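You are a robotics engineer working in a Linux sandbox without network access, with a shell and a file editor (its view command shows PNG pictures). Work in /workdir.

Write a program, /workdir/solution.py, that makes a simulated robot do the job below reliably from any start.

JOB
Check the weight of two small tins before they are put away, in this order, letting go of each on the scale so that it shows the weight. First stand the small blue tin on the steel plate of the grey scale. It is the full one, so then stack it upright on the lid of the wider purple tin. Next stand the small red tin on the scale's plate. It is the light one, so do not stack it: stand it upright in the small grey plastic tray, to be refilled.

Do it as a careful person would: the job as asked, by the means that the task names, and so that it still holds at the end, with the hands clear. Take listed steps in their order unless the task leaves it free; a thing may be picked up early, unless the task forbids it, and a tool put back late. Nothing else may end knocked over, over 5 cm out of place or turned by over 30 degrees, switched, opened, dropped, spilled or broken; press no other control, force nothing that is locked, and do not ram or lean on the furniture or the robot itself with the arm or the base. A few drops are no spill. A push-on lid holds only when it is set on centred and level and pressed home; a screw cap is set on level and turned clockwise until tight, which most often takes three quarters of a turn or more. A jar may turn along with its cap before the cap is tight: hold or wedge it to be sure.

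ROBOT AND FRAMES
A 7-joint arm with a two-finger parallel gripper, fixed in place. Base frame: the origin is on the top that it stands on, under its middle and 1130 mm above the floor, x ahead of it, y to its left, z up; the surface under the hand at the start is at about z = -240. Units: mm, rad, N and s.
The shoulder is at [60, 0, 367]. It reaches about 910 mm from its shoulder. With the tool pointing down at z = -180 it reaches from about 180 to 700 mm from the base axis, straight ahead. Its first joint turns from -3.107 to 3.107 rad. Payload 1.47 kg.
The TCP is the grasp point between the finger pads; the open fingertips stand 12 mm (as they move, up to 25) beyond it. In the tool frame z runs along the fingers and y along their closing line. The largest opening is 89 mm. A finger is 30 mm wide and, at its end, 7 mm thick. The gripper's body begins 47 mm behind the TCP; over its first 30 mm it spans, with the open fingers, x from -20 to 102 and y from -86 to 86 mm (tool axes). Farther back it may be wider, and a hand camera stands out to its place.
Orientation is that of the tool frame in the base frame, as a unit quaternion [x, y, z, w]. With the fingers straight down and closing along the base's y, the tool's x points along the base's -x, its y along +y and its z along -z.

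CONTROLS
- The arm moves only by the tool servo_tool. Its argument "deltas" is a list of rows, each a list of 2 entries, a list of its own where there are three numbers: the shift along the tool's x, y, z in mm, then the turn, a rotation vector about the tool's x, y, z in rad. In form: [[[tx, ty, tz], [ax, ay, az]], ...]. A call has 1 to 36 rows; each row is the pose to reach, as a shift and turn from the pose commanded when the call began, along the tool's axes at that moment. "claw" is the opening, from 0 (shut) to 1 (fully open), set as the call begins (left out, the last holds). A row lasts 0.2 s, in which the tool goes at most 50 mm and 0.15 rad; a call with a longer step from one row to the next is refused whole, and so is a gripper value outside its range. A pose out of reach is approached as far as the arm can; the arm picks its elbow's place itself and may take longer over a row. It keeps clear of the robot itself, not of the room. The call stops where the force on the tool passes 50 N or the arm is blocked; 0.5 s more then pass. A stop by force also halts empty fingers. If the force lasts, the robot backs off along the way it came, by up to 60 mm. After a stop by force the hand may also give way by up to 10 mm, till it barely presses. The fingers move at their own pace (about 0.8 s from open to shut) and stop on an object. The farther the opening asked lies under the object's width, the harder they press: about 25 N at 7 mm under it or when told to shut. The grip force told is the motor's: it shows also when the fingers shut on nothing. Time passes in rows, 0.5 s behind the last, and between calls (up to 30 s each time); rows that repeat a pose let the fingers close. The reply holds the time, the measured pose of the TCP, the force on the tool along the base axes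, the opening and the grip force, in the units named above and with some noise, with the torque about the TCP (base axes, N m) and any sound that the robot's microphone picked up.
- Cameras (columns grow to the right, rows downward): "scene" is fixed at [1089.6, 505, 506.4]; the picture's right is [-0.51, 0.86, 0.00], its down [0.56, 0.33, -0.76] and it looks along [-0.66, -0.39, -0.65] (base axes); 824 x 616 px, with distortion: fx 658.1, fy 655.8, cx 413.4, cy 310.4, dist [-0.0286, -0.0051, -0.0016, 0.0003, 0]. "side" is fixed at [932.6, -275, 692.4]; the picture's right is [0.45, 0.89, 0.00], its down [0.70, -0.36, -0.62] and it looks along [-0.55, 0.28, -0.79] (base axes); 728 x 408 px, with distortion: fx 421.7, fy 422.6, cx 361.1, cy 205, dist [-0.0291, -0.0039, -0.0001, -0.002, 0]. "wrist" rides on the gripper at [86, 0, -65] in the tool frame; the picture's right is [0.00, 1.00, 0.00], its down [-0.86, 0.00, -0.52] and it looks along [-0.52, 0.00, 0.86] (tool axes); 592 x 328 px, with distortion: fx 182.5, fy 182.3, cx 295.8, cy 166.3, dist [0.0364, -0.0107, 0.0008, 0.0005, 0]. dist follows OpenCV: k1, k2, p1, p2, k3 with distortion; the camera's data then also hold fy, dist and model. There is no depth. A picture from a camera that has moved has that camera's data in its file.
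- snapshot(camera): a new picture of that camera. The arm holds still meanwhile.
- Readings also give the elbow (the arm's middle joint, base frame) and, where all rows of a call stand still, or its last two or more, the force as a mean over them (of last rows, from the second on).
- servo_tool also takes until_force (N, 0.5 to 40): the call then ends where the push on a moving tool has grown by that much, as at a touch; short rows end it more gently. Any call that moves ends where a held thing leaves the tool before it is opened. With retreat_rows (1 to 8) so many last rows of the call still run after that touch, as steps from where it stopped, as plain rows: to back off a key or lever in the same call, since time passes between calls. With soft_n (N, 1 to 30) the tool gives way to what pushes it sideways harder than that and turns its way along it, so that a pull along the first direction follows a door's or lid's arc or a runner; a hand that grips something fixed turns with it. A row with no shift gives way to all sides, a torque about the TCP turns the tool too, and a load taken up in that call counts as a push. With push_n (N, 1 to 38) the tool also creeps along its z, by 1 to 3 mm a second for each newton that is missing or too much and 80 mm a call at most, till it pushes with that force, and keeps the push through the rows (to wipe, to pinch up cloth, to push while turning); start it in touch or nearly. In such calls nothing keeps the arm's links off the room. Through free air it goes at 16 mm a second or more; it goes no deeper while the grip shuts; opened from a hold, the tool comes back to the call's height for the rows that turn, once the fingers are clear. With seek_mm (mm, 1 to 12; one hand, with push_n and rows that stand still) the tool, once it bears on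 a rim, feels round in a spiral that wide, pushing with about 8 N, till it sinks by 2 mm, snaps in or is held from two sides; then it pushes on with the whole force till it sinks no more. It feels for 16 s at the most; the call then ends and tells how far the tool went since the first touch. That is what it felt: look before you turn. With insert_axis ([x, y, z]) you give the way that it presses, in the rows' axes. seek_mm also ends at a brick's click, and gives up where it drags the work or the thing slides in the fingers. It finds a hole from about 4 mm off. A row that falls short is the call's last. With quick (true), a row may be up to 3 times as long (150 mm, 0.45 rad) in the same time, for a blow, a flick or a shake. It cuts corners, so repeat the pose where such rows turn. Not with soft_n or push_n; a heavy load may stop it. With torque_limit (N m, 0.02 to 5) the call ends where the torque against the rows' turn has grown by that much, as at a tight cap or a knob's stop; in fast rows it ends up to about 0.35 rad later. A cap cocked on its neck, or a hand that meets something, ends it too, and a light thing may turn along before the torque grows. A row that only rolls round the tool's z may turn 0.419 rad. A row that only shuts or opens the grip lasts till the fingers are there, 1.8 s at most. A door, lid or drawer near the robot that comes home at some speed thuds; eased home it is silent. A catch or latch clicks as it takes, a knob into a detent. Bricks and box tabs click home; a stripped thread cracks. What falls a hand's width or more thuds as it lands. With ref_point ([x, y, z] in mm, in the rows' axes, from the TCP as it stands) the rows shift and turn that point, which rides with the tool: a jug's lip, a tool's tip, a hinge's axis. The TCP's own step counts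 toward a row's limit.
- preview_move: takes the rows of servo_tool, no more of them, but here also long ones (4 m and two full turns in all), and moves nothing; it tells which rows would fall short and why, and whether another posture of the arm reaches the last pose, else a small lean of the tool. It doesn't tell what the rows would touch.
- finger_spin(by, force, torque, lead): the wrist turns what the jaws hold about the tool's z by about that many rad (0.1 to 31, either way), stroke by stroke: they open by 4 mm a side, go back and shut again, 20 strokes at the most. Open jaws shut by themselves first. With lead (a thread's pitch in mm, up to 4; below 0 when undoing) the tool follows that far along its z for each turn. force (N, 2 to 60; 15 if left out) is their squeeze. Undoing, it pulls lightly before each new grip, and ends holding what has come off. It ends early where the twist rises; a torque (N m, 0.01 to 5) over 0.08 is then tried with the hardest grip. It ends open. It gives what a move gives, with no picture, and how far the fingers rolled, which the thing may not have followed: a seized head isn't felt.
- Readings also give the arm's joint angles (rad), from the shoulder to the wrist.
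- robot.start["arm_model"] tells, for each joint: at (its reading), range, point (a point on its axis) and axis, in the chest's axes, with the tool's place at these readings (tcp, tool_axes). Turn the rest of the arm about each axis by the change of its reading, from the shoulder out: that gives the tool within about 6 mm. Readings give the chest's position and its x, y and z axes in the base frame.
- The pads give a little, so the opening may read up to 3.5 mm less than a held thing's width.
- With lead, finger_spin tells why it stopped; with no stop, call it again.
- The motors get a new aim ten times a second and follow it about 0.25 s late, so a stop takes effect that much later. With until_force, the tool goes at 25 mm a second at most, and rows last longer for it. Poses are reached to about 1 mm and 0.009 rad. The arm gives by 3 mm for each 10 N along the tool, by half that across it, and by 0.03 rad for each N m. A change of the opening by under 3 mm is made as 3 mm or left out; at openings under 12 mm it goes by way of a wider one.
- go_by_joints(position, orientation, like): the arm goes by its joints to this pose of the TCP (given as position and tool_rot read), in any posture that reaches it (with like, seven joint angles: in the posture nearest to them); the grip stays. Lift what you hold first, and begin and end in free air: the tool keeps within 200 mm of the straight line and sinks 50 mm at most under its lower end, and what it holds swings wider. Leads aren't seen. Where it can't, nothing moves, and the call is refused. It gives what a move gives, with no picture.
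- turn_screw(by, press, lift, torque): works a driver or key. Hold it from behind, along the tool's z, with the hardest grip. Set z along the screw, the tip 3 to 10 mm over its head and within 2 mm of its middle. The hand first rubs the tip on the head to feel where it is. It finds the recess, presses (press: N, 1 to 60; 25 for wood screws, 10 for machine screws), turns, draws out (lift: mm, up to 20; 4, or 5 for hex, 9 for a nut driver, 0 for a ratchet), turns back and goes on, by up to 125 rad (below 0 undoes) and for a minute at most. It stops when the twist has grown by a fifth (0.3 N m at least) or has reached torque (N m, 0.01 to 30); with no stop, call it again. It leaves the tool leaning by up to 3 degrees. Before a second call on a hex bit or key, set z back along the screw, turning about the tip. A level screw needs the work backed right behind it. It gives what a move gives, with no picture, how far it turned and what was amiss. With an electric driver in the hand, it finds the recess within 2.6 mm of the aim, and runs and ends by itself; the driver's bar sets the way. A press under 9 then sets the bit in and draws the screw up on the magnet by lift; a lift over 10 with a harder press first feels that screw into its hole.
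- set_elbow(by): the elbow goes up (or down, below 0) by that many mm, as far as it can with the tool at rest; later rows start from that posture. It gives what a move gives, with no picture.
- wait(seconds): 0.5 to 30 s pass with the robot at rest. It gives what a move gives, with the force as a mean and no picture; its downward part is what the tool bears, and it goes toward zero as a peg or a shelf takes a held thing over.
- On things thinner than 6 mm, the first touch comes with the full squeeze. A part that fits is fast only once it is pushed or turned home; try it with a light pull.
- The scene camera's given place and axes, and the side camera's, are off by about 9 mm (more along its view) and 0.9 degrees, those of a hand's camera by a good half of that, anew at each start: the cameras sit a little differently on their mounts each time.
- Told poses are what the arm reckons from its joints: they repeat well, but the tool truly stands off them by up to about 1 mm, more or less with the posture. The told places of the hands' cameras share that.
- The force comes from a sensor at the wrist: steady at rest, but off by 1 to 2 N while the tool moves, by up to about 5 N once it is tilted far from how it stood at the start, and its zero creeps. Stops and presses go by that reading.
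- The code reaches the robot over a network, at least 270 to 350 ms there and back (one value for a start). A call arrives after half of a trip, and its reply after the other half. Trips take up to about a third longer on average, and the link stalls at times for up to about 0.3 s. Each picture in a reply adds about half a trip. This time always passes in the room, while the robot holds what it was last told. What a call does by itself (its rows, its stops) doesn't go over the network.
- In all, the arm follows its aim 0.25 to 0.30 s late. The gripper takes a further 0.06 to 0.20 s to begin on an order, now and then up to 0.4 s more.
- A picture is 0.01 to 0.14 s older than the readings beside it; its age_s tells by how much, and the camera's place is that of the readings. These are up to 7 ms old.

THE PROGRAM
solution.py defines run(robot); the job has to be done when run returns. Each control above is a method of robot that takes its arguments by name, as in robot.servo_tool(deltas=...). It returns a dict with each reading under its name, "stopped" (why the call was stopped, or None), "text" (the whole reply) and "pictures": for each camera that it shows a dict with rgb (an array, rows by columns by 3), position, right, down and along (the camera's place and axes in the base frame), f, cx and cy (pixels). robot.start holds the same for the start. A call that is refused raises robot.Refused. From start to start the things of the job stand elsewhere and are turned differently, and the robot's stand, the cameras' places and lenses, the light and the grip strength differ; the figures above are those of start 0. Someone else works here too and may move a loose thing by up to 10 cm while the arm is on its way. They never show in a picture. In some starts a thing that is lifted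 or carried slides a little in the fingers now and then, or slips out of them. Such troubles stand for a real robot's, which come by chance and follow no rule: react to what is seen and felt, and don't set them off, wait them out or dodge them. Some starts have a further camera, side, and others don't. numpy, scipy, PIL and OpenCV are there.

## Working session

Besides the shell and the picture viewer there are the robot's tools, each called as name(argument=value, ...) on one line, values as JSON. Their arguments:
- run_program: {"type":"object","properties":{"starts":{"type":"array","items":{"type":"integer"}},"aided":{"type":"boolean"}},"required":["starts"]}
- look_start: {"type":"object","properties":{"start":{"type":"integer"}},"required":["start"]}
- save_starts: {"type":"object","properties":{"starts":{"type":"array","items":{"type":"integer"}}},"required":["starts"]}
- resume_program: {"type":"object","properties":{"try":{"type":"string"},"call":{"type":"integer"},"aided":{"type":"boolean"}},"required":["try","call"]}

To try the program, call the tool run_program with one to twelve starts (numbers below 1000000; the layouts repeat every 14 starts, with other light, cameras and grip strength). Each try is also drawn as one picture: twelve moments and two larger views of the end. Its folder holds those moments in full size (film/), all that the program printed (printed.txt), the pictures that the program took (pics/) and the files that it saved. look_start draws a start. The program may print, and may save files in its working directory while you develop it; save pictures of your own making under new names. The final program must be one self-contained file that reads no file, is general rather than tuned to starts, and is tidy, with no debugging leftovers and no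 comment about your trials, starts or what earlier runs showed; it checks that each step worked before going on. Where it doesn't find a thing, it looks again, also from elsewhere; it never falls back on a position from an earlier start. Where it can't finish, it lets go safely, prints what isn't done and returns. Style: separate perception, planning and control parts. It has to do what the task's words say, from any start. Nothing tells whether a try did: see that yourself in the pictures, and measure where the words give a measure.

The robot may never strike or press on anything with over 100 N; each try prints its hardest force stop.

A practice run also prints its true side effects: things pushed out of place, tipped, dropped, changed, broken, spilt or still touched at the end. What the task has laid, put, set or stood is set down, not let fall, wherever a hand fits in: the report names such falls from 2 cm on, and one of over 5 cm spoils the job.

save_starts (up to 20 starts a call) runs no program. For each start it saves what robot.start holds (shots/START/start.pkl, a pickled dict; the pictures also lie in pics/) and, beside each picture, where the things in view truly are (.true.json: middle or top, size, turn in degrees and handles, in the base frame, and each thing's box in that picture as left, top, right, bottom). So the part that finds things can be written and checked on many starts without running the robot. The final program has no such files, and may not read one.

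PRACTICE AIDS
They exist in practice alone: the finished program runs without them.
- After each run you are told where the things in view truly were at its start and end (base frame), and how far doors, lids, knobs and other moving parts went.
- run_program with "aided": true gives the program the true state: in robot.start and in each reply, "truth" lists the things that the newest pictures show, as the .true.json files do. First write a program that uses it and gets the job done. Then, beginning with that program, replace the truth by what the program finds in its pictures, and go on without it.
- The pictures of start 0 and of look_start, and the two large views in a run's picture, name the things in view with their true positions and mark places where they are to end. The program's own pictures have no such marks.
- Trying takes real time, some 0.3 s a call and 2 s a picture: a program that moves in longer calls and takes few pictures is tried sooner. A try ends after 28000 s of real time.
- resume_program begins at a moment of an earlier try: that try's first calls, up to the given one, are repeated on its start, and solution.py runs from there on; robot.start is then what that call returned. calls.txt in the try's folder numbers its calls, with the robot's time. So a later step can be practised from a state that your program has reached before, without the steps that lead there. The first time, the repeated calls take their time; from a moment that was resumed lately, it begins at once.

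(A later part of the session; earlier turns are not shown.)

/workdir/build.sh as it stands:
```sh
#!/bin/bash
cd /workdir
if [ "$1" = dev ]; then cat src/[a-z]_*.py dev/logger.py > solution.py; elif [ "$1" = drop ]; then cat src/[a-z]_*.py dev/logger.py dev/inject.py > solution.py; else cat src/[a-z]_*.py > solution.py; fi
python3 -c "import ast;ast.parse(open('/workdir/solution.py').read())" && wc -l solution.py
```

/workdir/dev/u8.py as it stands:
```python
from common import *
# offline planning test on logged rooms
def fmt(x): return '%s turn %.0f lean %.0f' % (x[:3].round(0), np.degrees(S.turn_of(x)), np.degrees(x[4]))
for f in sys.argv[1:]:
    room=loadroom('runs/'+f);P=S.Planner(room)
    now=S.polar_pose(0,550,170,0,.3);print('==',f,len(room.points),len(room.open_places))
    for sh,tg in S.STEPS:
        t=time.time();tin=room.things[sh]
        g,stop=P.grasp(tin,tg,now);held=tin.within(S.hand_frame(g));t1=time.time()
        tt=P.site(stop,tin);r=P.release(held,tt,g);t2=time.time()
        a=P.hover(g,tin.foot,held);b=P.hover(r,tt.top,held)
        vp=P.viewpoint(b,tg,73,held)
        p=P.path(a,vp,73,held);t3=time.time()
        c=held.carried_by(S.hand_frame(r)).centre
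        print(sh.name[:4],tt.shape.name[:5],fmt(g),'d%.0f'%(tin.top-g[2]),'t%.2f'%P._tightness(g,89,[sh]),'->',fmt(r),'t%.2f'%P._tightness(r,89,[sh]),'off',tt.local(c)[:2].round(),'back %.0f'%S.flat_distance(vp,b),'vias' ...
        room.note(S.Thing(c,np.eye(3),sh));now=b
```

```bash
cd /workdir; cat src/g_arm.py src/h_job.py; cat dev/logger.py
```

```text
# ======================================================================================
# Control: the arm
# ======================================================================================

class Arm:
    """The robot, commanded in hand poses."""

    ROWS = 30

    def __init__(self, robot):
        self.robot, self.reading = robot, robot.start

    @property
    def tool(self):
        return tool_frame(self.reading)

    @property
    def opening(self):
        return self.reading["opening"]

    @property
    def pose(self):
        tool, joints = self.tool, self.reading["joint angles"]
        about = azimuth(tool.centre) - joints[4] - joints[6]
        heading = about + wrap(np.arctan2(tool.axes[0, 1], -tool.axes[1, 1]) - about)
        return np.r_[tool.centre, heading, np.arctan2(tool.axes[2, 0], -tool.axes[2, 2])]

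    @property
    def is_twisted(self):
        """Whether the elbow has swung far out to one side, or the wrist has rolled over or is about to."""
        swing, _, roll, bend = self.reading["joint angles"][2:6]
        return abs(swing) > (0.5 if bend > 0 else 0.3) or abs(roll) > 0.9

    def is_at(self, pose, distance, angle):
        error = hand_frame(pose).within(self.tool)
        return np.linalg.norm(error.centre) < distance and Rotation.from_matrix(error.axes).magnitude() < angle

    def move(self, waypoints, step):
        """Go through free air, and make sure of having arrived."""
        goal = waypoints[-1]
        for way in (waypoints, [goal]):
            stopped = self._follow(trace([self.pose, *way], step, 0.12))
            if stopped:
                raise Trouble(f"a move was {stopped}")
            if self.is_at(goal, 3.0, 0.025):
                return
            if not self.is_at(goal, 25.0, 0.2):
                break
        if not self.is_at(goal, 6.0, 0.04):
            raise Trouble("the arm fell short of a pose")

    def rise(self, height):
        self.move([shifted(self.pose, height * UP)], 20)

    def feel(self, above, goal, force, gentle=0.0):
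        """Go down from above a pose, more slowly over the last stretch; return whether something ended that early."""
        slow = shifted(goal, gentle * UP)
        poses = np.r_[trace([self.pose, above, slow], 5, 0.02), trace([slow, goal], 2.5, 0.02)]
        return bool(self._follow(poses, until_force=force))

    def set_opening(self, opening):
        self._call("servo_tool", deltas=[[[0, 0, 0], [0, 0, 0]]], claw=float(opening / FULL_OPENING))

    def wait(self, seconds):
        self._call("wait", seconds=seconds)

    def straighten(self, pose):
        """Go to a pose in free air by the joints, so as to end with the elbow up and the wrist untwisted."""
        like = np.array([azimuth(pose), 0.5, 0, 2.0, 0, 0.4, -turn_of(pose)])
        turn = Rotation.from_matrix(tool_axes(pose)).as_quat()
        try:
            self._call("go_by_joints", position=pose[:3].tolist(), orientation=turn.tolist(), like=like.tolist())
        except Trouble:
            self.move([pose], 45)

    def _follow(self, poses, **options):
        for first in range(0, len(poses), self.ROWS):
            part, tool = poses[first:first + self.ROWS], self.tool
            turns = Rotation.from_matrix(tool.axes.T @ tool_axes(part)).as_rotvec()
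            stopped = self._call("servo_tool", deltas=np.stack([tool.local(part[:, :3]), turns], 1).tolist(), **options)
            if stopped or not self.is_at(part[-1], 25.0, 0.2):
                return stopped
        return None

    def _call(self, control, **arguments):
        try:
            self.reading = getattr(self.robot, control)(**arguments)
        except self.robot.Refused as refusal:
            raise Trouble(f"{control} was refused: {refusal}") from refusal
        return self.reading["stopped"]


# ======================================================================================
# Control: the job
# ======================================================================================

STEPS = ((BLUE, SCALE), (BLUE, PURPLE), (RED, SCALE), (RED, TRAY))
SURVEY_HEIGHT, SEARCH_HEIGHT = NOMINAL_BENCH + 410, NOMINAL_BENCH + 210
SWEEP, WIDE_SWEEP = np.linspace(1.05, -0.4, 8), np.linspace(-0.4, 1.4, 9)
SQUEEZE, WEIGHING_TIME, ATTEMPTS = 18.0, 2.0, 20


class Job:
    """Carries out the steps, looking before each touch and checking after it."""

    def __init__(self, robot):
        self.arm, self.eyes = Arm(robot), Eyes(robot)
        self.room = self.plan = self.hold = None

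    @property
    def held(self):
        """The held tin in the tool frame, if any."""
        return self.hold and self.hold.tin

    def has_tin(self):
        return self.hold is not None and abs(self.arm.opening - self.hold.width) < 7

    def check_hold(self):
        if not self.has_tin():
            raise Trouble(f"the {self.held.shape.name} has left the hand")

    # Looking

    def look(self):
        """A picture of the hand camera. A held tin is followed in it, then left out of it."""
        view = self.eyes.look(self.arm.opening)
        if self.hold is None:
            return view
        self.check_hold()
        self.hold.follow(view)
        if self.hold.has_turned:
            raise Trouble(f"the {self.held.shape.name} has turned in the fingers")
        return without_things(view, [self.held.carried_by(view.hand)])

    def views_from(self, poses):
        views = []
        for pose in poses:
            if self.plan:
                self.travel(self.plan.lookout(pose, self.arm.opening, self.held))
            else:
                self.arm.move([pose], 45)
            views.append(self.look())
        return views

    def survey(self):
        """Look over the bench from high above: true the cameras, find the things and map the rest."""
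        self.arm.rise(SURVEY_HEIGHT + 60 - self.arm.pose[2])
        poses = sweep_poses(SWEEP, SURVEY_HEIGHT)
        self.arm.straighten(shifted(poses[0], 60 * UP))
        views = self.views_from(poses)
        bench = true_cameras(views, self.eyes.first, NOMINAL_BENCH, Room.LOW, Room.HIGH)
        things = find_all(SHAPES, views + self.eyes.first, bench)
        if len(things) < len(SHAPES):
            again = self.views_from(sweep_poses(WIDE_SWEEP, SURVEY_HEIGHT + 40)) + self.eyes.overview()
            things.update(find_all([shape for shape in SHAPES if shape not in things], views + again, bench, 0.88))
        for shape in SHAPES:
            if shape not in things:
                raise Trouble(f"the {shape.name} was not found")
        views += self.views_from(poses_around(things[TRAY].centre, SURVEY_HEIGHT))
        bare, raised = stereo_points(views, bench, Room.LOW, Room.HIGH)
        self.room = Room(bench, bare, raised, find_stand(views, np.r_[bare, raised]), things.values())
        self.plan = Planner(self.room)

    def uncovered(self, shape, view):
        """A view without the tins that may stand on a thing."""
        loose = [tin for tin in CARRIED if self.hold is None or tin is not self.held.shape]
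        return without_things(view, [self.room.things[tin] for tin in loose if shape not in CARRIED])

    def spot(self, shape, view):
        """A thing at or near its last known place, if a close view shows it."""
        known = self.room.things[shape]
        return find_near(known, self.uncovered(shape, view), self.room.supports(shape, known.centre - 130, known.centre + 130))

    def locate(self, shape):
        """Find a thing again, from here or else from elsewhere; return whether nothing has moved.

        With the hand empty, the things round it are checked as well.
        """
        view, known = self.look(), self.room.things[shape]
        neighbours = [] if self.hold else self.room.neighbours(known, 230)
        moved = [thing for thing in (self.spot(other, view) for other in neighbours) if thing and self.room.is_new(thing)]
        for thing in moved:
            self.room.note(thing)
        found = self.spot(shape, view) or self.search(shape, known.centre)
        in_place = not moved and not self.room.is_new(found)
        self.room.note(found)
        return in_place

    def search(self, shape, last):
        """Look for a thing round where it last was, then all over the bench."""
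        height = SEARCH_HEIGHT - (50 if self.hold else 0)
        for poses, low, high in ((poses_around(last, height), last - 200, last + 200),
                                 (sweep_poses(WIDE_SWEEP, height + 90), Room.LOW, Room.HIGH)):
            views = [self.uncovered(shape, view) for view in self.views_from(poses) + self.eyes.overview()]
            found = find_anyhow(shape, views, self.room.supports(shape, low, high))
            if found and found.tilt > UPRIGHT:
                views += self.views_from(poses_at_ends(found, height))
                found = fit_freely(ends_checked(fit_freely(found, views), views), views)
            if found:
                return found
        raise Trouble(f"the {shape.name} is nowhere to be seen")

    def close_in(self, shape, stance):
        """Go to the pose that `stance` plans for a thing, until the thing is seen in place from there."""
        for _ in range(4):
            self.travel(stance())
            if self.locate(shape):
                return
        raise Trouble(f"the {shape.name} is never where it was last seen")

    def shows_in_place(self, shape):
        seen = self.spot(shape, self.look())
        return seen is not None and not self.room.is_new(seen)

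    def stands_on(self, shape, target):
        self.locate(shape)
        return self.room.carrier(self.room.things[shape]) is target

    # Moving

    def travel(self, goal):
        """Go to a pose by a clear path. Wide turns swing the elbow out, so the empty hand makes them by the joints."""
        now = self.arm.pose
        if self.hold is None and (self.arm.is_twisted or abs(turn_of(goal) - turn_of(now)) > 1.0):
            bearing = np.clip(azimuth(now), -0.2, 1.0)
            self.follow_path(polar_pose(bearing, 540, SURVEY_HEIGHT, turn_of(now), 0))
            self.arm.straighten(polar_pose(bearing, 540, SURVEY_HEIGHT, turn_of(goal), 0))
        self.follow_path(goal)

    def follow_path(self, goal):
        self.arm.move(self.plan.path(self.arm.pose, goal, self.arm.opening, self.held), 25 if self.hold else 45)

    def descend(self, hover, goal, force, gentle=0.0):
        """Feel the way down from a hover; return whether something was met."""
        if not self.arm.is_at(hover, 14, 0.06):
            self.travel(hover)
        return self.arm.feel(hover, goal, force, gentle)

    # Handling

    def pick(self, shape, target):
        """Take a tin up. Return where that grip can take it: to the target, or only to the bench (None).

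        A tin that only the fingertips reach is first slid nearer and gripped anew.
        """
        tin, stop = self.grip(shape, target)
        if tin.tilt < UPRIGHT and flat_distance(tin.centre, self.arm.tool.centre) > 12:
            self.arm.move([self.plan.drawn_in(self.arm.pose, self.held)], 8)
            self.let_go(self.held.carried_by(self.arm.tool))
            tin, stop = self.grip(shape, target)
        self.lift(tin)
        return stop

    def grip(self, shape, target):
        """Close the fingers on a tin; return the tin, and where the grip can take it."""
        def plan():
            tin = self.room.things[shape]
            pose, stop = self.plan.grasp(tin, target, self.arm.pose)
            return self.plan.hover(pose, tin.top, None), pose, stop

        self.close_in(shape, lambda: plan()[0])
        tin, (hover, pose, stop) = self.room.things[shape], plan()
        if self.descend(hover, pose, 6) or not self.arm.is_at(pose, 5, 0.04):
            raise Trouble(f"the hand did not get down round the {shape.name}")
        width = 2 * shape.depth_along(np.round(tin.axes[:, 2] @ tool_axes(pose)[:, 1]))
        self.arm.set_opening(width - SQUEEZE)
        if abs(self.arm.opening - width) > 7:
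            raise Trouble(f"the fingers did not close on the {shape.name}")
        self.hold = Hold(tin, self.eyes.look(self.arm.opening), self.arm.opening)
        return tin, stop

    def lift(self, tin):
        """Lift a gripped tin. A standing one that does not come along firmly is put back where it stood."""
        start = self.arm.pose
        self.arm.move([self.plan.hover(start, tin.foot, self.held)], 15)
        self.check_hold()
        if tin.tilt < UPRIGHT:
            self.hold.follow(self.eyes.look(self.arm.opening))
        if self.hold.slid > 20:
            self.arm.feel(self.arm.pose, start, 4, gentle=40)
            self.arm.set_opening(FULL_OPENING)
            raise Trouble(f"the {tin.shape.name} slid in the fingers as it was lifted")

    def place(self, target):
        """Set the held tin on a target or on the bench (None), and let go of it.

        Should the target not show in its place under the tin, it is first looked for again from above.
        """
        tin = self.lower_onto(target)
        if target and not self.shows_in_place(target):
            tin = self.lower_onto(target)
        self.let_go(tin)

    def lower_onto(self, target):
        """Lower the held tin until it is borne, and return it as it then stands."""
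        name, here = self.held.shape.name, self.held.carried_by(self.arm.tool)

        def plan():
            site = self.plan.site(target, here)
            pose = self.plan.release(self.held, site, self.arm.pose)
            return self.plan.hover(pose, site.top, self.held), pose

        if target:
            self.close_in(target, lambda: self.plan.viewpoint(plan()[0], target, self.arm.opening, self.held))
        hover, pose = plan()
        touched = self.descend(hover, shifted(pose, (-12 if target else -40) * UP), 4, gentle=22)
        self.check_hold()
        if not touched or self.arm.pose[2] > pose[2] + (16 if target else 45):
            raise Trouble(f"the {name} did not come to rest where it should")
        return self.held.carried_by(hand_frame(pose))

    def let_go(self, tin):
        """Open the hand round a tin that is borne, and rise clear of it."""
        self.arm.set_opening(FULL_OPENING)
        self.hold = None
        self.room.note(settled(tin))
        self.arm.move([self.plan.hover(self.arm.pose, tin.top, None)], 15)

    def recover(self, shape):
        """Get clear of whatever was met. If the hand is empty, find out how the tin has come to rest."""
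        last = self.arm.tool.centre if self.hold else self.room.things[shape].centre
        if self.hold is None or self.has_tin():
            self.plan.note_tried()
        if not self.has_tin():
            self.hold = None
            self.arm.set_opening(FULL_OPENING)
        if self.arm.pose[2] < SEARCH_HEIGHT:
            self.arm.rise(40 if self.hold else 70)
        if self.hold is None:
            self.arm.wait(2.0)
            self.room.note(self.search(shape, last))

    def transfer(self, shape, target):
        """Stand a tin on a target. One that has fallen over, or sits badly in the hand, goes by way of the bench."""
        stop, setbacks, upset = target, 0, False
        for _ in range(ATTEMPTS):
            try:
                if upset:
                    self.recover(shape)
                    upset = False
                if self.hold is None:
                    stop, setbacks = self.pick(shape, target), 0
                self.place(stop)
                if stop:
                    self.arm.wait(WEIGHING_TIME if target is SCALE else 0.5)
                    if not self.stands_on(shape, target):
                        raise Trouble(f"the {shape.name} does not stand on the {target.name}")
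                    return
                if self.room.things[shape].tilt > UPRIGHT:
                    self.plan.note_tried()
            except Trouble as trouble:
                print(f"Trying again: {trouble}.")
                setbacks, upset = setbacks + 1, True
                if setbacks > 2 or self.hold and self.hold.has_turned:
                    stop = None
                if setbacks > 8:
                    break
        raise Trouble(f"no attempt stood the {shape.name} on the {target.name}")

    def inspect(self, shape, target):
        """Look whether a tin still stands where it was put, and put it right if not."""
        tin = self.room.things[shape]
        above = self.plan.hover(np.r_[tin.centre, azimuth(tin.centre), 0], tin.top + 10, None)
        self.travel(self.plan.lookout(above, FULL_OPENING, None))
        if not self.stands_on(shape, target):
            self.transfer(shape, target)

    def withdraw(self):
        """End with the hand empty and clear, setting down first what it may still hold."""
        if self.has_tin():
            try:
                self.place(None)
            except Trouble:
                self.arm.feel(self.arm.pose, shifted(self.arm.pose, (self.room.bench - self.arm.pose[2]) * UP), 4)
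        self.hold = None
        self.arm.set_opening(FULL_OPENING)
        self.arm.rise(max(SEARCH_HEIGHT + 60 - self.arm.pose[2], 0))


def run(robot):
    job, done = Job(robot), 0
    try:
        job.survey()
        for shape, target in STEPS:
            job.transfer(shape, target)
            done += 1
            print(f"Done: the {shape.name} was stood on the {target.name}.")
        job.inspect(BLUE, PURPLE)
    except Trouble as trouble:
        print(f"Stopped: {trouble}.")
        for shape, target in STEPS[done:] or [(BLUE, PURPLE)]:
            print(f"Not done: standing the {shape.name} on the {target.name}.")
    try:
        job.withdraw()
    except Trouble as trouble:
        print(f"The hand could not be withdrawn: {trouble}.")


# ---- development logging (not part of the final program) ----
import pickle as _pickle, time as _time, traceback as _tb
np.set_printoptions(precision=2, suppress=True, linewidth=200)
_LOG = []; _TRUTH = {}
_SHORT = {'tin of metal polish': 'blue', 'tin of valve compound': 'red', 'tin of car wax': 'purple', 'screw tray': 'tray', 'scale pan': 'scale'}
def _fmt(x):
    if isinstance(x, Thing):
        return '%s c=%s ax=%s hd=%.0f s=%.2f' % (x.shape.name, x.centre.round(1), x.axes[:, 2].round(2), np.degrees(np.arctan2(x.axes[1, 0], x.axes[0, 0])), x.score)
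    if isinstance(x, np.ndarray) and x.shape == (5,):
        return '%s turn %.0f lean %.0f' % (x[:3].round(1), np.degrees(x[3] - azimuth(x)), np.degrees(x[4]))
    if isinstance(x, list): return ' > '.join(_fmt(y) for y in x[1:-1])
    return str(x)
class _Spy:
    def __init__(s, robot):
        s._r = robot; s.start = robot.start; s.Refused = robot.Refused; s.n = 0
        _LOG.append(('start', {}, s._plain(robot.start))); s._truth(robot.start)
    def _plain(s, r):
        d = {k: v for k, v in dict(r).items() if k != 'pictures'}
        d['pictures'] = {c: {k: (cv2.imencode('.png', np.ascontiguousarray(v))[1] if k == 'rgb' else v) for k, v in dict(p).items()} for c, p in (r.get('pictures') or {}).items()}
        return d
    def _truth(s, r):
        for t in r.get('truth') or []:
            if t['name'] in _SHORT and ('centre' in t or t['name'] in ('scale pan', 'screw tray')):
                c = (tuple(t.get('centre', t.get('top'))), t.get('tilt'))
                old = _TRUTH.get(t['name'])
                if old is None or np.abs(np.subtract(old[0][:2], c[0][:2])).max() > 1.5 or old[1] != c[1] and None not in (old[1], c[1]):
                    print('      TRUTH', _SHORT[t['name']], c, t.get('yaw')); _TRUTH[t['name']] = c
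    def __getattr__(s, name):
        def call(**k):
            s.n += 1
            r = getattr(s._r, name)(**k)
            _LOG.append((name, k, s._plain(r)))
            if name == 'snapshot': print(' %d snap %s' % (s.n, k['camera']))
            else: print(' %d %s rows=%s %s t=%s p=%s F=%s op=%s/%s q=%s %s' % (s.n, name[:5], len(k.get('deltas', [])), {a: b for a, b in k.items() if a in ('claw', 'until_force')} or '', r.get('time'), r.get('position'), r.get('contact_force'), r.get('opening'), r.get('grasp_force'), np.round(r.get('joint angles'), 2), r.get('stopped') or ''))
            s._truth(r)
            return r
        return call
def _traced(owner, name, show=_fmt):
    f = owner[name] if isinstance(owner, dict) else getattr(owner, name)
    def g(*a, **k):
        t = _time.process_time()
        try: out = f(*a, **k)
        except Trouble as e:
            print('   #', name, 'TROUBLE', e); raise
        print('   #', name, '%.1fs' % (_time.process_time() - t), show(out) if name != 'follow' else _fmt(a[0].tin)); return out
    if isinstance(owner, dict): owner[name] = g
    else: setattr(owner, name, g)
for _n in ('find_near', 'true_cameras', 'find_anyhow'): _traced(globals(), _n)
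_traced(globals(), 'stereo_points', lambda o: len(o[1]))
_traced(Planner, 'grasp', lambda o: _fmt(o[0]) + ' ' + (o[1].name if o[1] else 'bench'))
_traced(Planner, 'release'); _traced(Hold, 'follow')
_traced(Planner, 'path', lambda o: 'z=%.0f vias=%d' % (o[0][2], len(o) - 3))
_room_init = Room.__init__
def _init(self, bench, bare, points, stand, things):
    print("   # stand", stand.centre.round(), "%.2f" % stand.score)
    things = list(things)
    for t in things: print('   # survey', _fmt(t))
    _pickle.dump((bench, bare.astype(np.float32), points.astype(np.float32), [(t.shape.name, t.centre, t.axes) for t in things]), open('room.pkl', 'wb'))
    _room_init(self, bench, bare, points, stand, things)
Room.__init__ = _init
_eyes_init = Eyes.__init__; _EYES = []
def _einit(self, robot):
    _eyes_init(self, robot); _EYES.append(self)
Eyes.__init__ = _einit
_run = run
def run(robot):
    try: _run(_Spy(robot))
    except Exception: print(_tb.format_exc())
    finally:
        _pickle.dump((_LOG, _EYES[0].mounts), open('log.pkl', 'wb')); print(' ' * 2500)
```

```bash
cd /workdir; ./build.sh dev; time python3 dev/u8.py 010_start3 010_start4 2>&1 | tail -30
```

```text
1683 solution.py
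== 010_start3 101284 155
blue scale [ 462.  449. -205.] turn 0 lean 0 d24 t0.00 -> [ 648.  236. -159.] turn 0 lean 0 t0.00 off [ 0. 34.] back 0 vias 0 rise 0 (1.6 0.1 0.0)
blue purpl [ 648.  236. -159.] turn 0 lean 0 d24 t0.00 -> [ 403.  120. -155.] turn 0 lean 0 t0.00 off [0. 0.] back 50 vias 0 rise 0 (0.2 0.0 0.0)
red  scale [ 591.  458. -194.] turn 0 lean 33 d3 t0.00 -> [ 634.  231. -148.] turn 0 lean 33 t0.00 off [ 0. 34.] back 0 vias 0 rise 0 (0.2 0.0 0.0)
red  tray [ 648.  236. -154.] turn 80 lean -8 d9 t0.00 -> [ 572. -218. -196.] turn 80 lean -8 t0.02 off [0. 0.] back 0 vias 0 rise 0 (0.4 0.0 0.0)
== 010_start4 124488 126
blue scale [ 412.  502. -205.] turn 0 lean 0 d24 t0.00 -> [ 647.  238. -159.] turn 0 lean 0 t0.00 off [ 0. 34.] back 0 vias 0 rise 0 (1.1 0.1 0.0)
blue purpl [ 647.  238. -159.] turn 0 lean 0 d24 t0.00 -> [ 401.  122. -155.] turn 0 lean 0 t0.00 off [0. 0.] back 50 vias 0 rise 0 (0.3 0.0 0.0)
red  scale [ 577.  456. -200.] turn 0 lean 28 d9 t0.00 -> [ 640.  235. -154.] turn 0 lean 28 t0.00 off [ 0. 34.] back 0 vias 0 rise 0 (0.2 0.0 0.0)
red  tray [ 647.  238. -169.] turn 10 lean 8 d24 t0.00 -> [ 690.  -38. -211.] turn 10 lean 8 t0.08 off [0. 0.] back 0 vias 0 rise 0 (0.3 0.0 0.0)
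real	0m6.386s
user	0m5.780s
sys	0m1.170s
```

run_program(starts=[14,15,16,20], aided=true)

```text
start 14: the program ran to its end; ended at 254 s after 101 calls; force stops 0; side effects: none; picture: runs/014_start14/film.png
truly, at the start (base frame, mm): tin of metal polish middle [343.0, 483.0, -210.0], turned -20.0 degrees; scale pan top [672.0, 191.0, -194.0], turned 135.0 degrees; tin of car wax middle [403.0, 50.0, -215.0], turned -135.0 degrees; tin of valve compound middle [468.0, 386.0, -215.0], turned -149.0 degrees; screw tray top [605.0, -289.0, -236.0], turned 167.0 degrees; sanding blank middle [587.0, -7.0, -225.0], turned -65.0 degrees; scale plate middle [672.0, 191.0, -197.0], slid to 0.4 (shut 0.0, open 8.0); hex nut middle [156.0, -198.0, 4.0], turned -135.0 degrees; hex nut middle [191.0, -233.0, 5.0], turned -135.0 degrees; bench scale middle [686.0, 205.0, -216.0], turned 135.0 degrees; hex nut middle [226.0, -269.0, 5.0], turned -135.0 degrees
truly, at the end (base frame, mm): tin of metal polish middle [404.0, 49.0, -160.0], turned -69.0 degrees; scale pan top [672.0, 191.0, -194.0], turned 135.0 degrees; tin of car wax middle [403.0, 50.0, -215.0], turned -135.0 degrees; tin of valve compound middle [605.0, -289.0, -211.0], turned 149.0 degrees; screw tray top [605.0, -289.0, -236.0], turned 167.0 degrees; sanding blank middle [587.0, -7.0, -225.0], turned -65.0 degrees; hex nut middle [156.0, -198.0, 4.0], turned -135.0 degrees; hex nut middle [191.0, -233.0, 5.0], turned -135.0 degrees; hex nut middle [226.0, -269.0, 5.0], turned -135.0 degrees; scale plate middle [672.0, 191.0, -197.0], slid to 0.4 (shut 0.0, open 8.0); middle pipe clamp tail stop middle [124.0, 180.0, -198.0], slid to 0.0 (shut 0.0, open 540.0); bench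 scale middle [686.0, 205.0, -216.0], turned 135.0 degrees
truly, parts that move: scale plate slides from 0 (shut) to 8 (open) mm: 0.4 at the start, 0.4 to 0.7 on the way, 0.4 at the end; tare button slides from 0 (shut) to 6 (open) mm: -0 at the start, -0 to -0 on the way, -0 at the end; tailstock crank turns from 0 (shut) to 1440 (open) degrees: 0 at the start, 0 to 0 on the way, 0 at the end; lathe mandrel turns from 0 (shut) to 360 (open) degrees: 0 at the start, 0 to 0 on the way, 0 at the end; lathe speed dial turns from 0 (shut) to 180 (open) degrees: 0 at the start, 0 to 0 on the way, 0 at the end; lathe switch turns from 0 (shut) to 50 (open) degrees: -0 at the start, -0 to -0 on the way, -0 at the end; short pipe clamp tail stop slides from 0 (shut) to 370 (open) mm: 0 at the start, 0 to 0 on the way, 0 at the end; middle pipe clamp tail stop slides from 0 (shut) to 540 (open) mm: 0 at the start, 0 to 0 on the way, 0 at the end

start 15: the program ran to its end; ended at 254 s after 101 calls; force stops 0; side effects: none; picture: runs/014_start15/film.png
truly, at the start (base frame, mm): tin of metal polish middle [439.0, 467.0, -210.0], turned -146.0 degrees; scale pan top [672.0, 191.0, -194.0], turned 135.0 degrees; tin of car wax middle [429.0, 31.0, -215.0], turned 116.0 degrees; tin of valve compound middle [486.0, 350.0, -215.0], turned -154.0 degrees; screw tray top [600.0, -250.0, -236.0], turned 76.0 degrees; middle pipe clamp tail stop middle [124.0, 180.0, -198.0], slid to 0.0 (shut 0.0, open 540.0); long pipe clamp middle [117.0, 499.0, -201.0], turned -45.0 degrees; middle pipe clamp middle [32.0, 272.0, -201.0], turned -45.0 degrees; short pipe clamp tail stop middle [-18.0, 492.0, -198.0], slid to 0.0 (shut 0.0, open 370.0)
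truly, at the end (base frame, mm): tin of metal polish middle [429.0, 30.0, -160.0], turned 168.0 degrees; scale pan top [672.0, 191.0, -194.0], turned 135.0 degrees; tin of car wax middle [429.0, 31.0, -215.0], turned 116.0 degrees; tin of valve compound middle [601.0, -250.0, -211.0], turned 140.0 degrees; screw tray top [600.0, -251.0, -236.0], turned 76.0 degrees; sanding blank middle [587.0, -7.0, -225.0], turned -65.0 degrees; hex nut middle [191.0, -233.0, 5.0], turned -135.0 degrees; hex nut middle [156.0, -198.0, 4.0], turned -135.0 degrees; hex nut middle [226.0, -269.0, 5.0], turned -135.0 degrees; scale plate middle [672.0, 191.0, -197.0], slid to 0.4 (shut 0.0, open 8.0); middle pipe clamp tail stop middle [124.0, 180.0, -198.0], slid to 0.0 (shut 0.0, open 540.0); bench scale middle [686.0, 205.0, -216.0], turned 135.0 degrees; screw tray middle [600.0, -251.0, -225.0], turned 76.0 degrees
truly, parts that move: middle pipe clamp tail stop slides from 0 (shut) to 540 (open) mm: 0 at the start, 0 to 0 on the way, 0 at the end; short pipe clamp tail stop slides from 0 (shut) to 370 (open) mm: 0 at the start, 0 to 0 on the way, 0 at the end; tare button slides from 0 (shut) to 6 (open) mm: -0 at the start, -0 to -0 on the way, -0 at the end; scale plate slides from 0 (shut) to 8 (open) mm: 0.4 at the start, 0.4 to 0.7 on the way, 0.4 at the end; tailstock crank turns from 0 (shut) to 1440 (open) degrees: 0 at the start, 0 to 0 on the way, 0 at the end; lathe mandrel turns from 0 (shut) to 360 (open) degrees: 0 at the start, 0 to 0 on the way, 0 at the end; lathe speed dial turns from 0 (shut) to 180 (open) degrees: 0 at the start, 0 to 0 on the way, 0 at the end; lathe switch turns from 0 (shut) to 50 (open) degrees: -0 at the start, -0 to -0 on the way, -0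 at the end

start 16: the program ran to its end; ended at 251 s after 99 calls; force stops 0; side effects: none; picture: runs/014_start16/film.png
truly, at the start (base frame, mm): tin of metal polish middle [528.0, 320.0, -210.0], turned -117.0 degrees; scale pan top [672.0, 191.0, -194.0], turned 135.0 degrees; tin of car wax middle [375.0, 82.0, -215.0], turned 41.0 degrees; tin of valve compound middle [398.0, 398.0, -215.0], turned 138.0 degrees; screw tray top [558.0, -262.0, -236.0], turned -71.0 degrees; sanding blank middle [587.0, -7.0, -225.0], turned -65.0 degrees; tailstock crank middle [985.0, -104.0, 61.0], turned to 0.0 degrees (shut 0.0, open 1440.0); lathe mandrel middle [713.0, -376.0, 50.0], turned to 0.0 degrees (shut 0.0, open 360.0); scale plate middle [672.0, 191.0, -197.0], slid to 0.4 (shut 0.0, open 8.0); hex bolt middle [813.0, 39.0, -232.0], turned -95.0 degrees; bench scale middle [686.0, 205.0, -216.0], turned 135.0 degrees; screw tray middle [558.0, -262.0, -225.0], turned -71.0 degrees
truly, at the end (base frame, mm): tin of metal polish middle [374.0, 82.0, -160.0], turned -140.0 degrees; scale pan top [672.0, 191.0, -194.0], turned 135.0 degrees; tin of car wax middle [375.0, 82.0, -215.0], turned 41.0 degrees; tin of valve compound middle [559.0, -262.0, -211.0], turned 66.0 degrees; screw tray top [558.0, -262.0, -236.0], turned -71.0 degrees; sanding blank middle [587.0, -7.0, -225.0], turned -65.0 degrees; middle pipe clamp tail stop middle [124.0, 180.0, -198.0], slid to 0.0 (shut 0.0, open 540.0); hex nut middle [156.0, -198.0, 4.0], turned -135.0 degrees; hex nut middle [191.0, -233.0, 5.0], turned -135.0 degrees; hex nut middle [226.0, -269.0, 5.0], turned -135.0 degrees; scale plate middle [672.0, 191.0, -197.0], slid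 to 0.4 (shut 0.0, open 8.0); bench scale middle [686.0, 205.0, -216.0], turned 135.0 degrees
truly, parts that move: tailstock crank turns from 0 (shut) to 1440 (open) degrees: 0 at the start, 0 to 0 on the way, 0 at the end; lathe mandrel turns from 0 (shut) to 360 (open) degrees: 0 at the start, 0 to 0 on the way, 0 at the end; scale plate slides from 0 (shut) to 8 (open) mm: 0.4 at the start, 0.4 to 0.7 on the way, 0.4 at the end; tare button slides from 0 (shut) to 6 (open) mm: -0 at the start, -0 to -0 on the way, -0 at the end; lathe speed dial turns from 0 (shut) to 180 (open) degrees: 0 at the start, 0 to 0 on the way, 0 at the end; lathe switch turns from 0 (shut) to 50 (open) degrees: -0 at the start, -0 to -0 on the way, -0 at the end; middle pipe clamp tail stop slides from 0 (shut) to 540 (open) mm: 0 at the start, 0 to 0 on the way, 0 at the end; short pipe clamp tail stop slides from 0 (shut) to 370 (open) mm: 0 at the start, 0 to 0 on the way, 0 at the end

start 20: the program ran to its end; ended at 248 s after 95 calls; force stops 0; side effects: none; picture: runs/014_start20/film.png
truly, at the start (base frame, mm): tin of metal polish middle [448.0, 339.0, -210.0], turned 151.0 degrees; scale pan top [672.0, 191.0, -194.0], turned 135.0 degrees; tin of car wax middle [374.0, 96.0, -215.0], turned 146.0 degrees; tin of valve compound middle [544.0, 436.0, -215.0], turned 145.0 degrees; screw tray top [663.0, -215.0, -236.0], turned -30.0 degrees; lathe mandrel middle [713.0, -376.0, 50.0], turned to 0.0 degrees (shut 0.0, open 360.0); lathe speed dial middle [515.0, -479.0, 10.0], turned to 0.0 degrees (shut 0.0, open 180.0); screw tray middle [663.0, -215.0, -225.0], turned -30.0 degrees; hex nut middle [226.0, -269.0, 5.0], turned -135.0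 degrees; lathe switch middle [475.0, -461.0, -178.0], turned to -0.0 degrees (shut 0.0, open 50.0); sanding blank middle [587.0, -7.0, -225.0], turned -65.0 degrees; tailstock crank middle [985.0, -104.0, 61.0], turned to 0.0 degrees (shut 0.0, open 1440.0); hex nut middle [191.0, -233.0, 5.0], turned -135.0 degrees
truly, at the end (base frame, mm): tin of metal polish middle [376.0, 95.0, -160.0], turned 126.0 degrees; scale pan top [672.0, 191.0, -194.0], turned 135.0 degrees; tin of car wax middle [374.0, 96.0, -215.0], turned 146.0 degrees; tin of valve compound middle [652.0, -206.0, -211.0], turned 82.0 degrees; screw tray top [663.0, -215.0, -236.0], turned -30.0 degrees; sanding blank middle [587.0, -7.0, -225.0], turned -65.0 degrees; middle pipe clamp tail stop middle [124.0, 180.0, -198.0], slid to 0.0 (shut 0.0, open 540.0); hex nut middle [156.0, -198.0, 4.0], turned -135.0 degrees; hex nut middle [191.0, -233.0, 5.0], turned -135.0 degrees; scale plate middle [672.0, 191.0, -197.0], slid to 0.4 (shut 0.0, open 8.0); hex nut middle [226.0, -269.0, 5.0], turned -135.0 degrees; bench scale middle [686.0, 205.0, -216.0], turned 135.0 degrees
truly, parts that move: lathe mandrel turns from 0 (shut) to 360 (open) degrees: 0 at the start, 0 to 0 on the way, 0 at the end; lathe speed dial turns from 0 (shut) to 180 (open) degrees: 0 at the start, 0 to 0 on the way, 0 at the end; lathe switch turns from 0 (shut) to 50 (open) degrees: -0 at the start, -0 to -0 on the way, -0 at the end; tailstock crank turns from 0 (shut) to 1440 (open) degrees: 0 at the start, 0 to 0 on the way, 0 at the end; tare button slides from 0 (shut) to 6 (open) mm: -0 at the start, -0 to -0 on the way, -0 at the end; scale plate slides from 0 (shut) to 8 (open) mm: 0.4 at the start, 0.4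 to 0.7 on the way, 0.4 at the end; middle pipe clamp tail stop slides from 0 (shut) to 540 (open) mm: 0 at the start, 0 to 0 on the way, 0 at the end; shop vacuum switch turns from 0 (shut) to 50 (open) degrees: -0 at the start, -0 to -0 on the way, -0 at the end
```

```bash
cd /workdir; ls runs | tail; for s in 14 15 16 20; do echo "== $s"; grep -E "Trying|Done|Stopped|TROUBLE|release|find_near" runs/014_start$s/printed.txt | cut -c1-150; done | head -170
```

```text
011_start12
011_start2
011_start3
012_start17
012_start3
013_start3
014_start14
014_start15
014_start16
014_start20
== 14
   # find_near 0.4s red tin c=[ 469.6  383.3 -216.4] ax=[0. 0. 1.] hd=6 s=0.79
   # find_near 0.3s blue tin c=[ 342.2  482.1 -211.4] ax=[0. 0. 1.] hd=-3 s=0.74
   # release 0.1s [ 653.4  191.4 -159.3] turn 0 lean -0
   # find_near 0.3s scale c=[ 672.5  190.5 -195.4] ax=[0. 0. 1.] hd=136 s=0.85
   # release 0.1s [ 654.3  190.2 -152.8] turn 0 lean -0
   # find_near 0.3s scale c=[ 672.2  190.7 -195.4] ax=[0. 0. 1.] hd=136 s=0.84
   # find_near 0.3s scale c=[ 672.3  191.2 -195.4] ax=[0. 0. 1.] hd=135 s=0.82
   # find_near 0.7s blue tin c=[ 656.   190.6 -165.4] ax=[-0.  0.  1.] hd=-49 s=0.75
Done: the blue tin was stood on the scale.
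   # find_near 0.3s scale c=[ 672.3  191.4 -195.4] ax=[0. 0. 1.] hd=136 s=0.82
   # find_near 0.5s blue tin c=[ 655.8  190.8 -165.4] ax=[-0.  0.  1.] hd=-51 s=0.75
   # release 0.0s [ 402.8   49.7 -155.2] turn -0 lean -0
   # find_near 0.5s purple tin c=[ 403.1   49.1 -216.4] ax=[0. 0. 1.] hd=-1 s=0.78
   # release 0.0s [ 402.7   49.  -155.2] turn -0 lean -0
   # find_near 0.4s purple tin c=[ 403.8   49.4 -216.4] ax=[0. 0. 1.] hd=0 s=0.64
   # find_near 0.5s purple tin c=[ 403.7   49.2 -216.4] ax=[0. 0. 1.] hd=-3 s=0.64
   # find_near 1.0s blue tin c=[ 403.1   48.8 -161.4] ax=[-0.  0.  1.] hd=-60 s=0.76
Done: the blue tin was stood on the purple tin.
   # find_near 0.6s red tin c=[ 445.9  329.  -216.4] ax=[0. 0. 1.] hd=0 s=0.80
   # find_near 0.6s red tin c=[ 441.1  315.8 -216.4] ax=[0. 0. 1.] hd=2 s=0.80
   # find_near 0.8s red tin c=[ 441.5  316.1 -216.4] ax=[0. 0. 1.] hd=2 s=0.76
   # release 0.1s [ 654.9  190.4 -169. ] turn -0 lean 0
   # find_near 0.2s scale c=[ 672.2  190.1 -195.4] ax=[0. 0. 1.] hd=136 s=0.84
   # release 0.1s [ 654.7  190.  -169.5] turn -0 lean 0
   # find_near 0.2s scale c=[ 672.1  190.4 -195.4] ax=[0. 0. 1.] hd=136 s=0.82
   # find_near 0.2s scale c=[ 672.2  191.1 -195.4] ax=[0. 0. 1.] hd=135 s=0.81
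   # find_near 0.6s red tin c=[ 655.5  190.6 -170.4] ax=[-0.  0.  1.] hd=-26 s=0.74
Done: the red tin was stood on the scale.
   # find_near 0.2s scale c=[ 671.5  192.4 -195.4] ax=[0. 0. 1.] hd=136 s=0.78
   # find_near 0.6s red tin c=[ 657.3  190.3 -170.4] ax=[-0.  0.  1.] hd=-25 s=0.72
   # release 0.0s [ 604.3 -287.3 -211.8] turn 130 lean -8
   # find_near 0.2s tray c=[ 605.5 -289.5 -211.4] ax=[0. 0. 1.] hd=168 s=0.82
   # release 0.0s [ 605.3 -288.5 -211.3] turn 130 lean -8
   # find_near 0.2s tray c=[ 603.3 -287.7 -211.4] ax=[0. 0. 1.] hd=166 s=0.76
   # find_near 0.2s tray c=[ 605.4 -289.2 -211.4] ax=[0. 0. 1.] hd=167 s=0.76
   # find_near 0.8s red tin c=[ 606.  -290.  -212.4] ax=[-0. -0.  1.] hd=-71 s=0.80
Done: the red tin was stood on the tray.
   # find_near 0.3s purple tin c=[ 403.8   49.7 -216.4] ax=[0. 0. 1.] hd=-2 s=0.65
   # find_near 0.9s blue tin c=[ 403.4   49.  -161.4] ax=[-0.  0.  1.] hd=-63 s=0.76
== 15
   # find_near 0.4s red tin c=[ 485.7  347.6 -214.9] ax=[0. 0. 1.] hd=0 s=0.79
   # find_near 0.6s blue tin c=[ 438.9  467.3 -209.9] ax=[0. 0. 1.] hd=-4 s=0.74
   # release 0.1s [ 653.6  191.  -157.4] turn 0 lean 0
   # find_near 0.2s scale c=[ 672.1  190.9 -193.9] ax=[0. 0. 1.] hd=136 s=0.87
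   # release 0.1s [ 654.2  190.7 -157.4] turn -0 lean 0
   # find_near 0.2s scale c=[ 672.3  190.8 -193.9] ax=[0. 0. 1.] hd=136 s=0.85
   # find_near 0.2s scale c=[ 672.5  191.5 -193.9] ax=[0. 0. 1.] hd=136 s=0.81
   # find_near 0.7s blue tin c=[ 655.6  191.  -163.9] ax=[ 0. -0.  1.] hd=-41 s=0.72
Done: the blue tin was stood on the scale.
   # find_near 0.2s scale c=[ 672.4  191.3 -193.9] ax=[0. 0. 1.] hd=136 s=0.81
   # find_near 0.6s blue tin c=[ 655.6  191.  -163.9] ax=[ 0. -0.  1.] hd=-41 s=0.72
   # release 0.0s [ 429.1   30.9 -153.9] turn 0 lean 0
   # find_near 0.5s purple tin c=[ 428.8   30.8 -214.9] ax=[0. 0. 1.] hd=-3 s=0.79
   # release 0.0s [ 429.5   30.8 -153.9] turn 0 lean 0
   # find_near 0.4s None
   # release 0.0s [ 429.5   30.8 -153.9] turn 0 lean 0
   # find_near 0.4s purple tin c=[ 428.7   30.7 -214.9] ax=[0. 0. 1.] hd=-4 s=0.79
   # release 0.0s [ 429.4   30.8 -154.4] turn -0 lean 0
   # find_near 0.4s purple tin c=[ 429.7   30.7 -214.9] ax=[0. 0. 1.] hd=-11 s=0.67
   # find_near 0.9s blue tin c=[ 429.2   29.3 -159.9] ax=[-0.  0.  1.] hd=-52 s=0.74
Done: the blue tin was stood on the purple tin.
   # find_near 0.8s red tin c=[ 485.5  350.1 -214.9] ax=[0. 0. 1.] hd=-1 s=0.72
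   # release 0.1s [ 654.7  190.8 -166.5] turn -0 lean 0
   # find_near 0.4s scale c=[ 672.2  190.7 -193.9] ax=[0. 0. 1.] hd=136 s=0.87
   # release 0.1s [ 654.7  190.7 -166.5] turn -0 lean 0
   # find_near 0.2s scale c=[ 672.5  191.2 -193.9] ax=[0. 0. 1.] hd=136 s=0.87
   # find_near 0.2s scale c=[ 672.4  191.4 -193.9] ax=[0. 0. 1.] hd=136 s=0.82
   # find_near 0.5s red tin c=[ 653.9  190.4 -168.9] ax=[ 0. -0.  1.] hd=-23 s=0.71
Done: the red tin was stood on the scale.
   # find_near 0.3s scale c=[ 672.6  192.4 -193.9] ax=[0. 0. 1.] hd=135 s=0.80
   # find_near 0.9s red tin c=[ 654.9  190.9 -168.9] ax=[ 0. -0.  1.] hd=-22 s=0.72
   # release 0.0s [ 600.9 -249.3 -187.5] turn 60 lean -0
   # find_near 0.2s tray c=[ 600.7 -250.1 -209.9] ax=[0. 0. 1.] hd=76 s=0.81
   # release 0.0s [ 601.1 -249.8 -187.5] turn 60 lean -0
   # find_near 0.2s tray c=[ 601.4 -250.9 -209.9] ax=[0. 0. 1.] hd=76 s=0.85
   # find_near 0.3s tray c=[ 601.3 -250.8 -209.9] ax=[0. 0. 1.] hd=76 s=0.80
   # find_near 0.8s red tin c=[ 602.1 -250.5 -210.9] ax=[-0.  0.  1.] hd=-65 s=0.74
Done: the red tin was stood on the tray.
   # find_near 0.3s purple tin c=[ 429.4   30.9 -214.9] ax=[0. 0. 1.] hd=-5 s=0.68
   # find_near 0.8s blue tin c=[ 429.1   29.7 -159.9] ax=[-0.  0.  1.] hd=-54 s=0.72
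== 16
   # find_near 0.3s scale c=[ 668.6  194.8 -195.1] ax=[0. 0. 1.] hd=136 s=0.87
   # find_near 0.7s red tin c=[ 393.9  396.8 -216.1] ax=[0. 0. 1.] hd=4 s=0.71
   # find_near 0.6s blue tin c=[ 526.9  320.  -211.1] ax=[0. 0. 1.] hd=-2 s=0.72
   # release 0.1s [ 651.2  191.2 -158.6] turn 0 lean 0
   # find_near 0.3s scale c=[ 671.6  191.1 -195.1] ax=[0. 0. 1.] hd=136 s=0.84
   # release 0.1s [ 653.   190.7 -158.6] turn 0 lean 0
   # find_near 0.3s scale c=[ 671.2  190.4 -195.1] ax=[0. 0. 1.] hd=136 s=0.84
   # find_near 0.3s scale c=[ 671.3  190.7 -195.1] ax=[0. 0. 1.] hd=136 s=0.80
   # find_near 0.7s blue tin c=[ 654.8  190.7 -165.1] ax=[ 0. -0.  1.] hd=-17 s=0.72
Done: the blue tin was stood on the scale.
   # find_near 0.2s scale c=[ 671.6  190.9 -195.1] ax=[0. 0. 1.] hd=136 s=0.80
   # find_near 0.6s blue tin c=[ 654.8  190.7 -165.1] ax=[ 0. -0.  1.] hd=-17 s=0.72
   # release 0.0s [ 373.5   82.9 -154.7] turn 0 lean 0
   # find_near 0.5s purple tin c=[ 374.    81.9 -216.1] ax=[0. 0. 1.] hd=-6 s=0.78
   # release 0.0s [ 372.8   81.5 -154.7] turn 0 lean 0
   # find_near 0.5s purple tin c=[ 374.4   82.2 -216.1] ax=[0. 0. 1.] hd=-4 s=0.66
   # find_near 0.3s purple tin c=[ 374.8   81.9 -216.1] ax=[0. 0. 1.] hd=-5 s=0.63
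   # find_near 0.5s blue tin c=[ 373.2   81.7 -161.1] ax=[-0.  0.  1.] hd=-23 s=0.73
Done: the blue tin was stood on the purple tin.
   # find_near 0.7s red tin c=[ 451.4  377.6 -216.1] ax=[0. 0. 1.] hd=0 s=0.76
   # find_near 0.7s red tin c=[ 450.7  378.  -216.1] ax=[0. 0. 1.] hd=-0 s=0.72
   # release 0.1s [ 653.2  190.7 -168.4] turn -0 lean -0
   # find_near 0.2s scale c=[ 671.5  191.  -195.1] ax=[0. 0. 1.] hd=136 s=0.84
   # release 0.1s [ 653.1  190.6 -168.4] turn -0 lean -0
   # find_near 0.3s scale c=[ 671.   190.5 -195.1] ax=[0. 0. 1.] hd=136 s=0.86
   # find_near 0.2s scale c=[ 671.8  191.4 -195.1] ax=[0. 0. 1.] hd=136 s=0.80
   # find_near 0.6s red tin c=[ 653.9  190.7 -170.1] ax=[ 0. -0.  1.] hd=-26 s=0.71
Done: the red tin was stood on the scale.
   # find_near 0.2s scale c=[ 671.1  192.2 -195.1] ax=[0. 0. 1.] hd=134 s=0.79
   # find_near 0.7s red tin c=[ 654.8  190.2 -170.1] ax=[ 0. -0.  1.] hd=-28 s=0.78
   # release 0.0s [ 557.5 -262.  -211.4] turn 70 lean -8
   # find_near 0.3s tray c=[ 558.4 -262.2 -211.1] ax=[0. 0. 1.] hd=109 s=0.80
   # release 0.1s [ 557.8 -262.7 -211.4] turn 70 lean -8
   # find_near 0.3s tray c=[ 559.3 -262.  -211.1] ax=[0. 0. 1.] hd=108 s=0.83
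   # find_near 0.2s tray c=[ 558.7 -263.  -211.1] ax=[0. 0. 1.] hd=109 s=0.81
   # find_near 0.7s red tin c=[ 558.  -262.9 -212.1] ax=[ 0. -0.  1.] hd=-75 s=0.78
Done: the red tin was stood on the tray.
   # find_near 0.5s purple tin c=[ 374.7   82.1 -216.1] ax=[0. 0. 1.] hd=-6 s=0.63
   # find_near 0.9s blue tin c=[ 373.1   81.7 -161.1] ax=[-0.  0.  1.] hd=-25 s=0.72
== 20
   # find_near 0.8s None
   # find_near 0.3s blue tin c=[ 447.8  337.3 -211. ] ax=[0. 0. 1.] hd=-1 s=0.72
   # release 0.1s [ 654.8  190.2 -158.7] turn 0 lean 0
   # find_near 0.3s scale c=[ 672.3  189.6 -195. ] ax=[0. 0. 1.] hd=136 s=0.86
   # release 0.1s [ 655.2  189.7 -158.7] turn 0 lean 0
   # find_near 0.2s scale c=[ 671.9  189.7 -195. ] ax=[0. 0. 1.] hd=135 s=0.87
   # find_near 0.2s scale c=[ 671.7  189.6 -195. ] ax=[0. 0. 1.] hd=135 s=0.83
   # find_near 0.6s blue tin c=[ 656.1  188.7 -165. ] ax=[-0.  0.  1.] hd=-26 s=0.78
Done: the blue tin was stood on the scale.
   # find_near 0.3s scale c=[ 671.7  189.7 -195. ] ax=[0. 0. 1.] hd=135 s=0.84
   # find_near 0.6s blue tin c=[ 656.1  188.8 -165. ] ax=[-0.  0.  1.] hd=-27 s=0.77
   # release 0.0s [ 373.9   94.5 -154.5] turn -0 lean -0
   # find_near 0.5s purple tin c=[ 374.1   94.2 -216. ] ax=[0. 0. 1.] hd=-4 s=0.79
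   # release 0.0s [ 374.8   94.4 -154.5] turn -0 lean -0
   # find_near 0.5s purple tin c=[ 374.5   94.5 -216. ] ax=[0. 0. 1.] hd=-6 s=0.68
   # find_near 0.5s purple tin c=[ 374.6   94.6 -216. ] ax=[0. 0. 1.] hd=-5 s=0.65
   # find_near 0.8s blue tin c=[ 375.1   93.3 -161. ] ax=[ 0. -0.  1.] hd=-25 s=0.76
Done: the blue tin was stood on the purple tin.
   # find_near 0.6s red tin c=[ 543.6  434.9 -216. ] ax=[0. 0. 1.] hd=1 s=0.71
   # release 0.1s [ 652.7  188.9 -170.3] turn 0 lean 14
   # find_near 0.2s scale c=[ 671.9  189.3 -195. ] ax=[0. 0. 1.] hd=135 s=0.91
   # release 0.1s [ 652.4  188.7 -170.3] turn -0 lean 14
   # find_near 0.2s scale c=[ 671.5  189.1 -195. ] ax=[0. 0. 1.] hd=136 s=0.92
   # find_near 0.3s scale c=[ 671.7  189.5 -195. ] ax=[0. 0. 1.] hd=135 s=0.86
   # find_near 0.7s red tin c=[ 655.4  188.3 -170. ] ax=[-0.  0.  1.] hd=-29 s=0.70
Done: the red tin was stood on the scale.
   # find_near 0.2s scale c=[ 671.7  192.1 -195. ] ax=[0. 0. 1.] hd=136 s=0.81
   # find_near 0.5s red tin c=[ 657.2  189.8 -170. ] ax=[-0.  0.  1.] hd=-30 s=0.73
   # release 0.0s [ 649.8 -207.8 -189.1] turn 120 lean 0
   # find_near 0.2s tray c=[ 665.1 -215.8 -211. ] ax=[0. 0. 1.] hd=150 s=0.81
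   # release 0.0s [ 652.2 -208.3 -189.1] turn 120 lean 0
   # find_near 0.2s tray c=[ 665.3 -215.1 -211. ] ax=[0. 0. 1.] hd=149 s=0.86
   # find_near 0.2s tray c=[ 665.1 -215.7 -211. ] ax=[0. 0. 1.] hd=149 s=0.82
   # find_near 0.9s red tin c=[ 653.4 -207.7 -212. ] ax=[-0. -0.  1.] hd=-70 s=0.79
Done: the red tin was stood on the tray.
   # find_near 0.5s purple tin c=[ 374.5   94.6 -216. ] ax=[0. 0. 1.] hd=-5 s=0.65
   # find_near 0.9s blue tin c=[ 375.3   93.3 -161. ] ax=[ 0. -0.  1.] hd=-27 s=0.75
```

```bash
cd /workdir; rm -rf src_012; cp -r src src_012; ./build.sh; python3 - <<'E'
import ast,re,collections
src=open('solution.py').read(); t=ast.parse(src)
words=collections.Counter(re.findall(r'[A-Za-z_]\w*',src))
defs=set()
for n in ast.walk(t):
    if isinstance(n,(ast.FunctionDef,ast.ClassDef)): defs.add(n.name)
    if isinstance(n,ast.Name) and isinstance(n.ctx,ast.Store): defs.add(n.id)
    if isinstance(n,ast.Attribute) and isinstance(n.ctx,ast.Store): defs.add(n.attr)
    if isinstance(n,ast.arg): defs.add(n.arg)
print('once only:',[d for d in defs if words[d]<2])
# unused locals / args per function
for f in ast.walk(t):
    if isinstance(f,ast.FunctionDef):
        st={n.id for n in ast.walk(f) if isinstance(n,ast.Name) and isinstance(n.ctx,ast.Store)}|{a.arg for a in f.args.args}
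        ld={n.id for n in ast.walk(f) if isinstance(n,ast.Name) and isinstance(n.ctx,ast.Load)}
        u=st-ld-{'_','self'}
        if u: print(f.name,u)
for i,l in enumerate(src.split('\n'),1):
    if len(l)>120: print(i,len(l),l.strip()[:70])
E
grep -n -i -E "open\(|pickle|truth|debug|todo|start [0-9]|trial|earlier" solution.py
```

```text
1611 solution.py
once only: []
527 123 BLUE, RED, PURPLE = Tin("blue", 36.0, 60.0, 0.51), Tin("red", 36.0, 50
658 126 return search(shape, views, centres, spun(np.array(shape.headings)), [
731 132 supports.append((np.maximum(low, outline.min(0)), np.minimum(high, out
771 126 seen = cv2.morphologyEx(np.uint8(self._layers(np.concatenate([bare, *u
976 128 cost = 2 * np.abs(turn) + 300 * (poses[..., 4] * np.sin(turn)) ** 2 + 
1007 129 for lean, depth, short in itertools.product(np.radians([-16, -8, 0, 8,
1012 134 yield holding_poses(tin.centre[None], held, lean)[0], held, 40 * lean 
1059 121 """A target as a thing. Target None stands for the nearest spots of th
1064 137 cramped = risk(np.maximum(1 - self.room.gaps(centres[:, None] + (tin.s
1128 121 options = [(0.25 * length + rise, way, rise) for way, length in zip(wa
1158 124 cost += (0.3 * flat_distance(spots) + 0.35 * np.maximum(flat_distance(
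1182 125 return np.maximum(self._tightness(poses, opening, [held.shape]), self.
1206 123 return [polar_pose(azimuth(eye), np.clip(flat_distance(eye, SHOULDER) 
1387 127 return find_near(known, self.uncovered(shape, view), self.room.support
1396 122 moved = [thing for thing in (self.spot(other, view) for other in neigh
```

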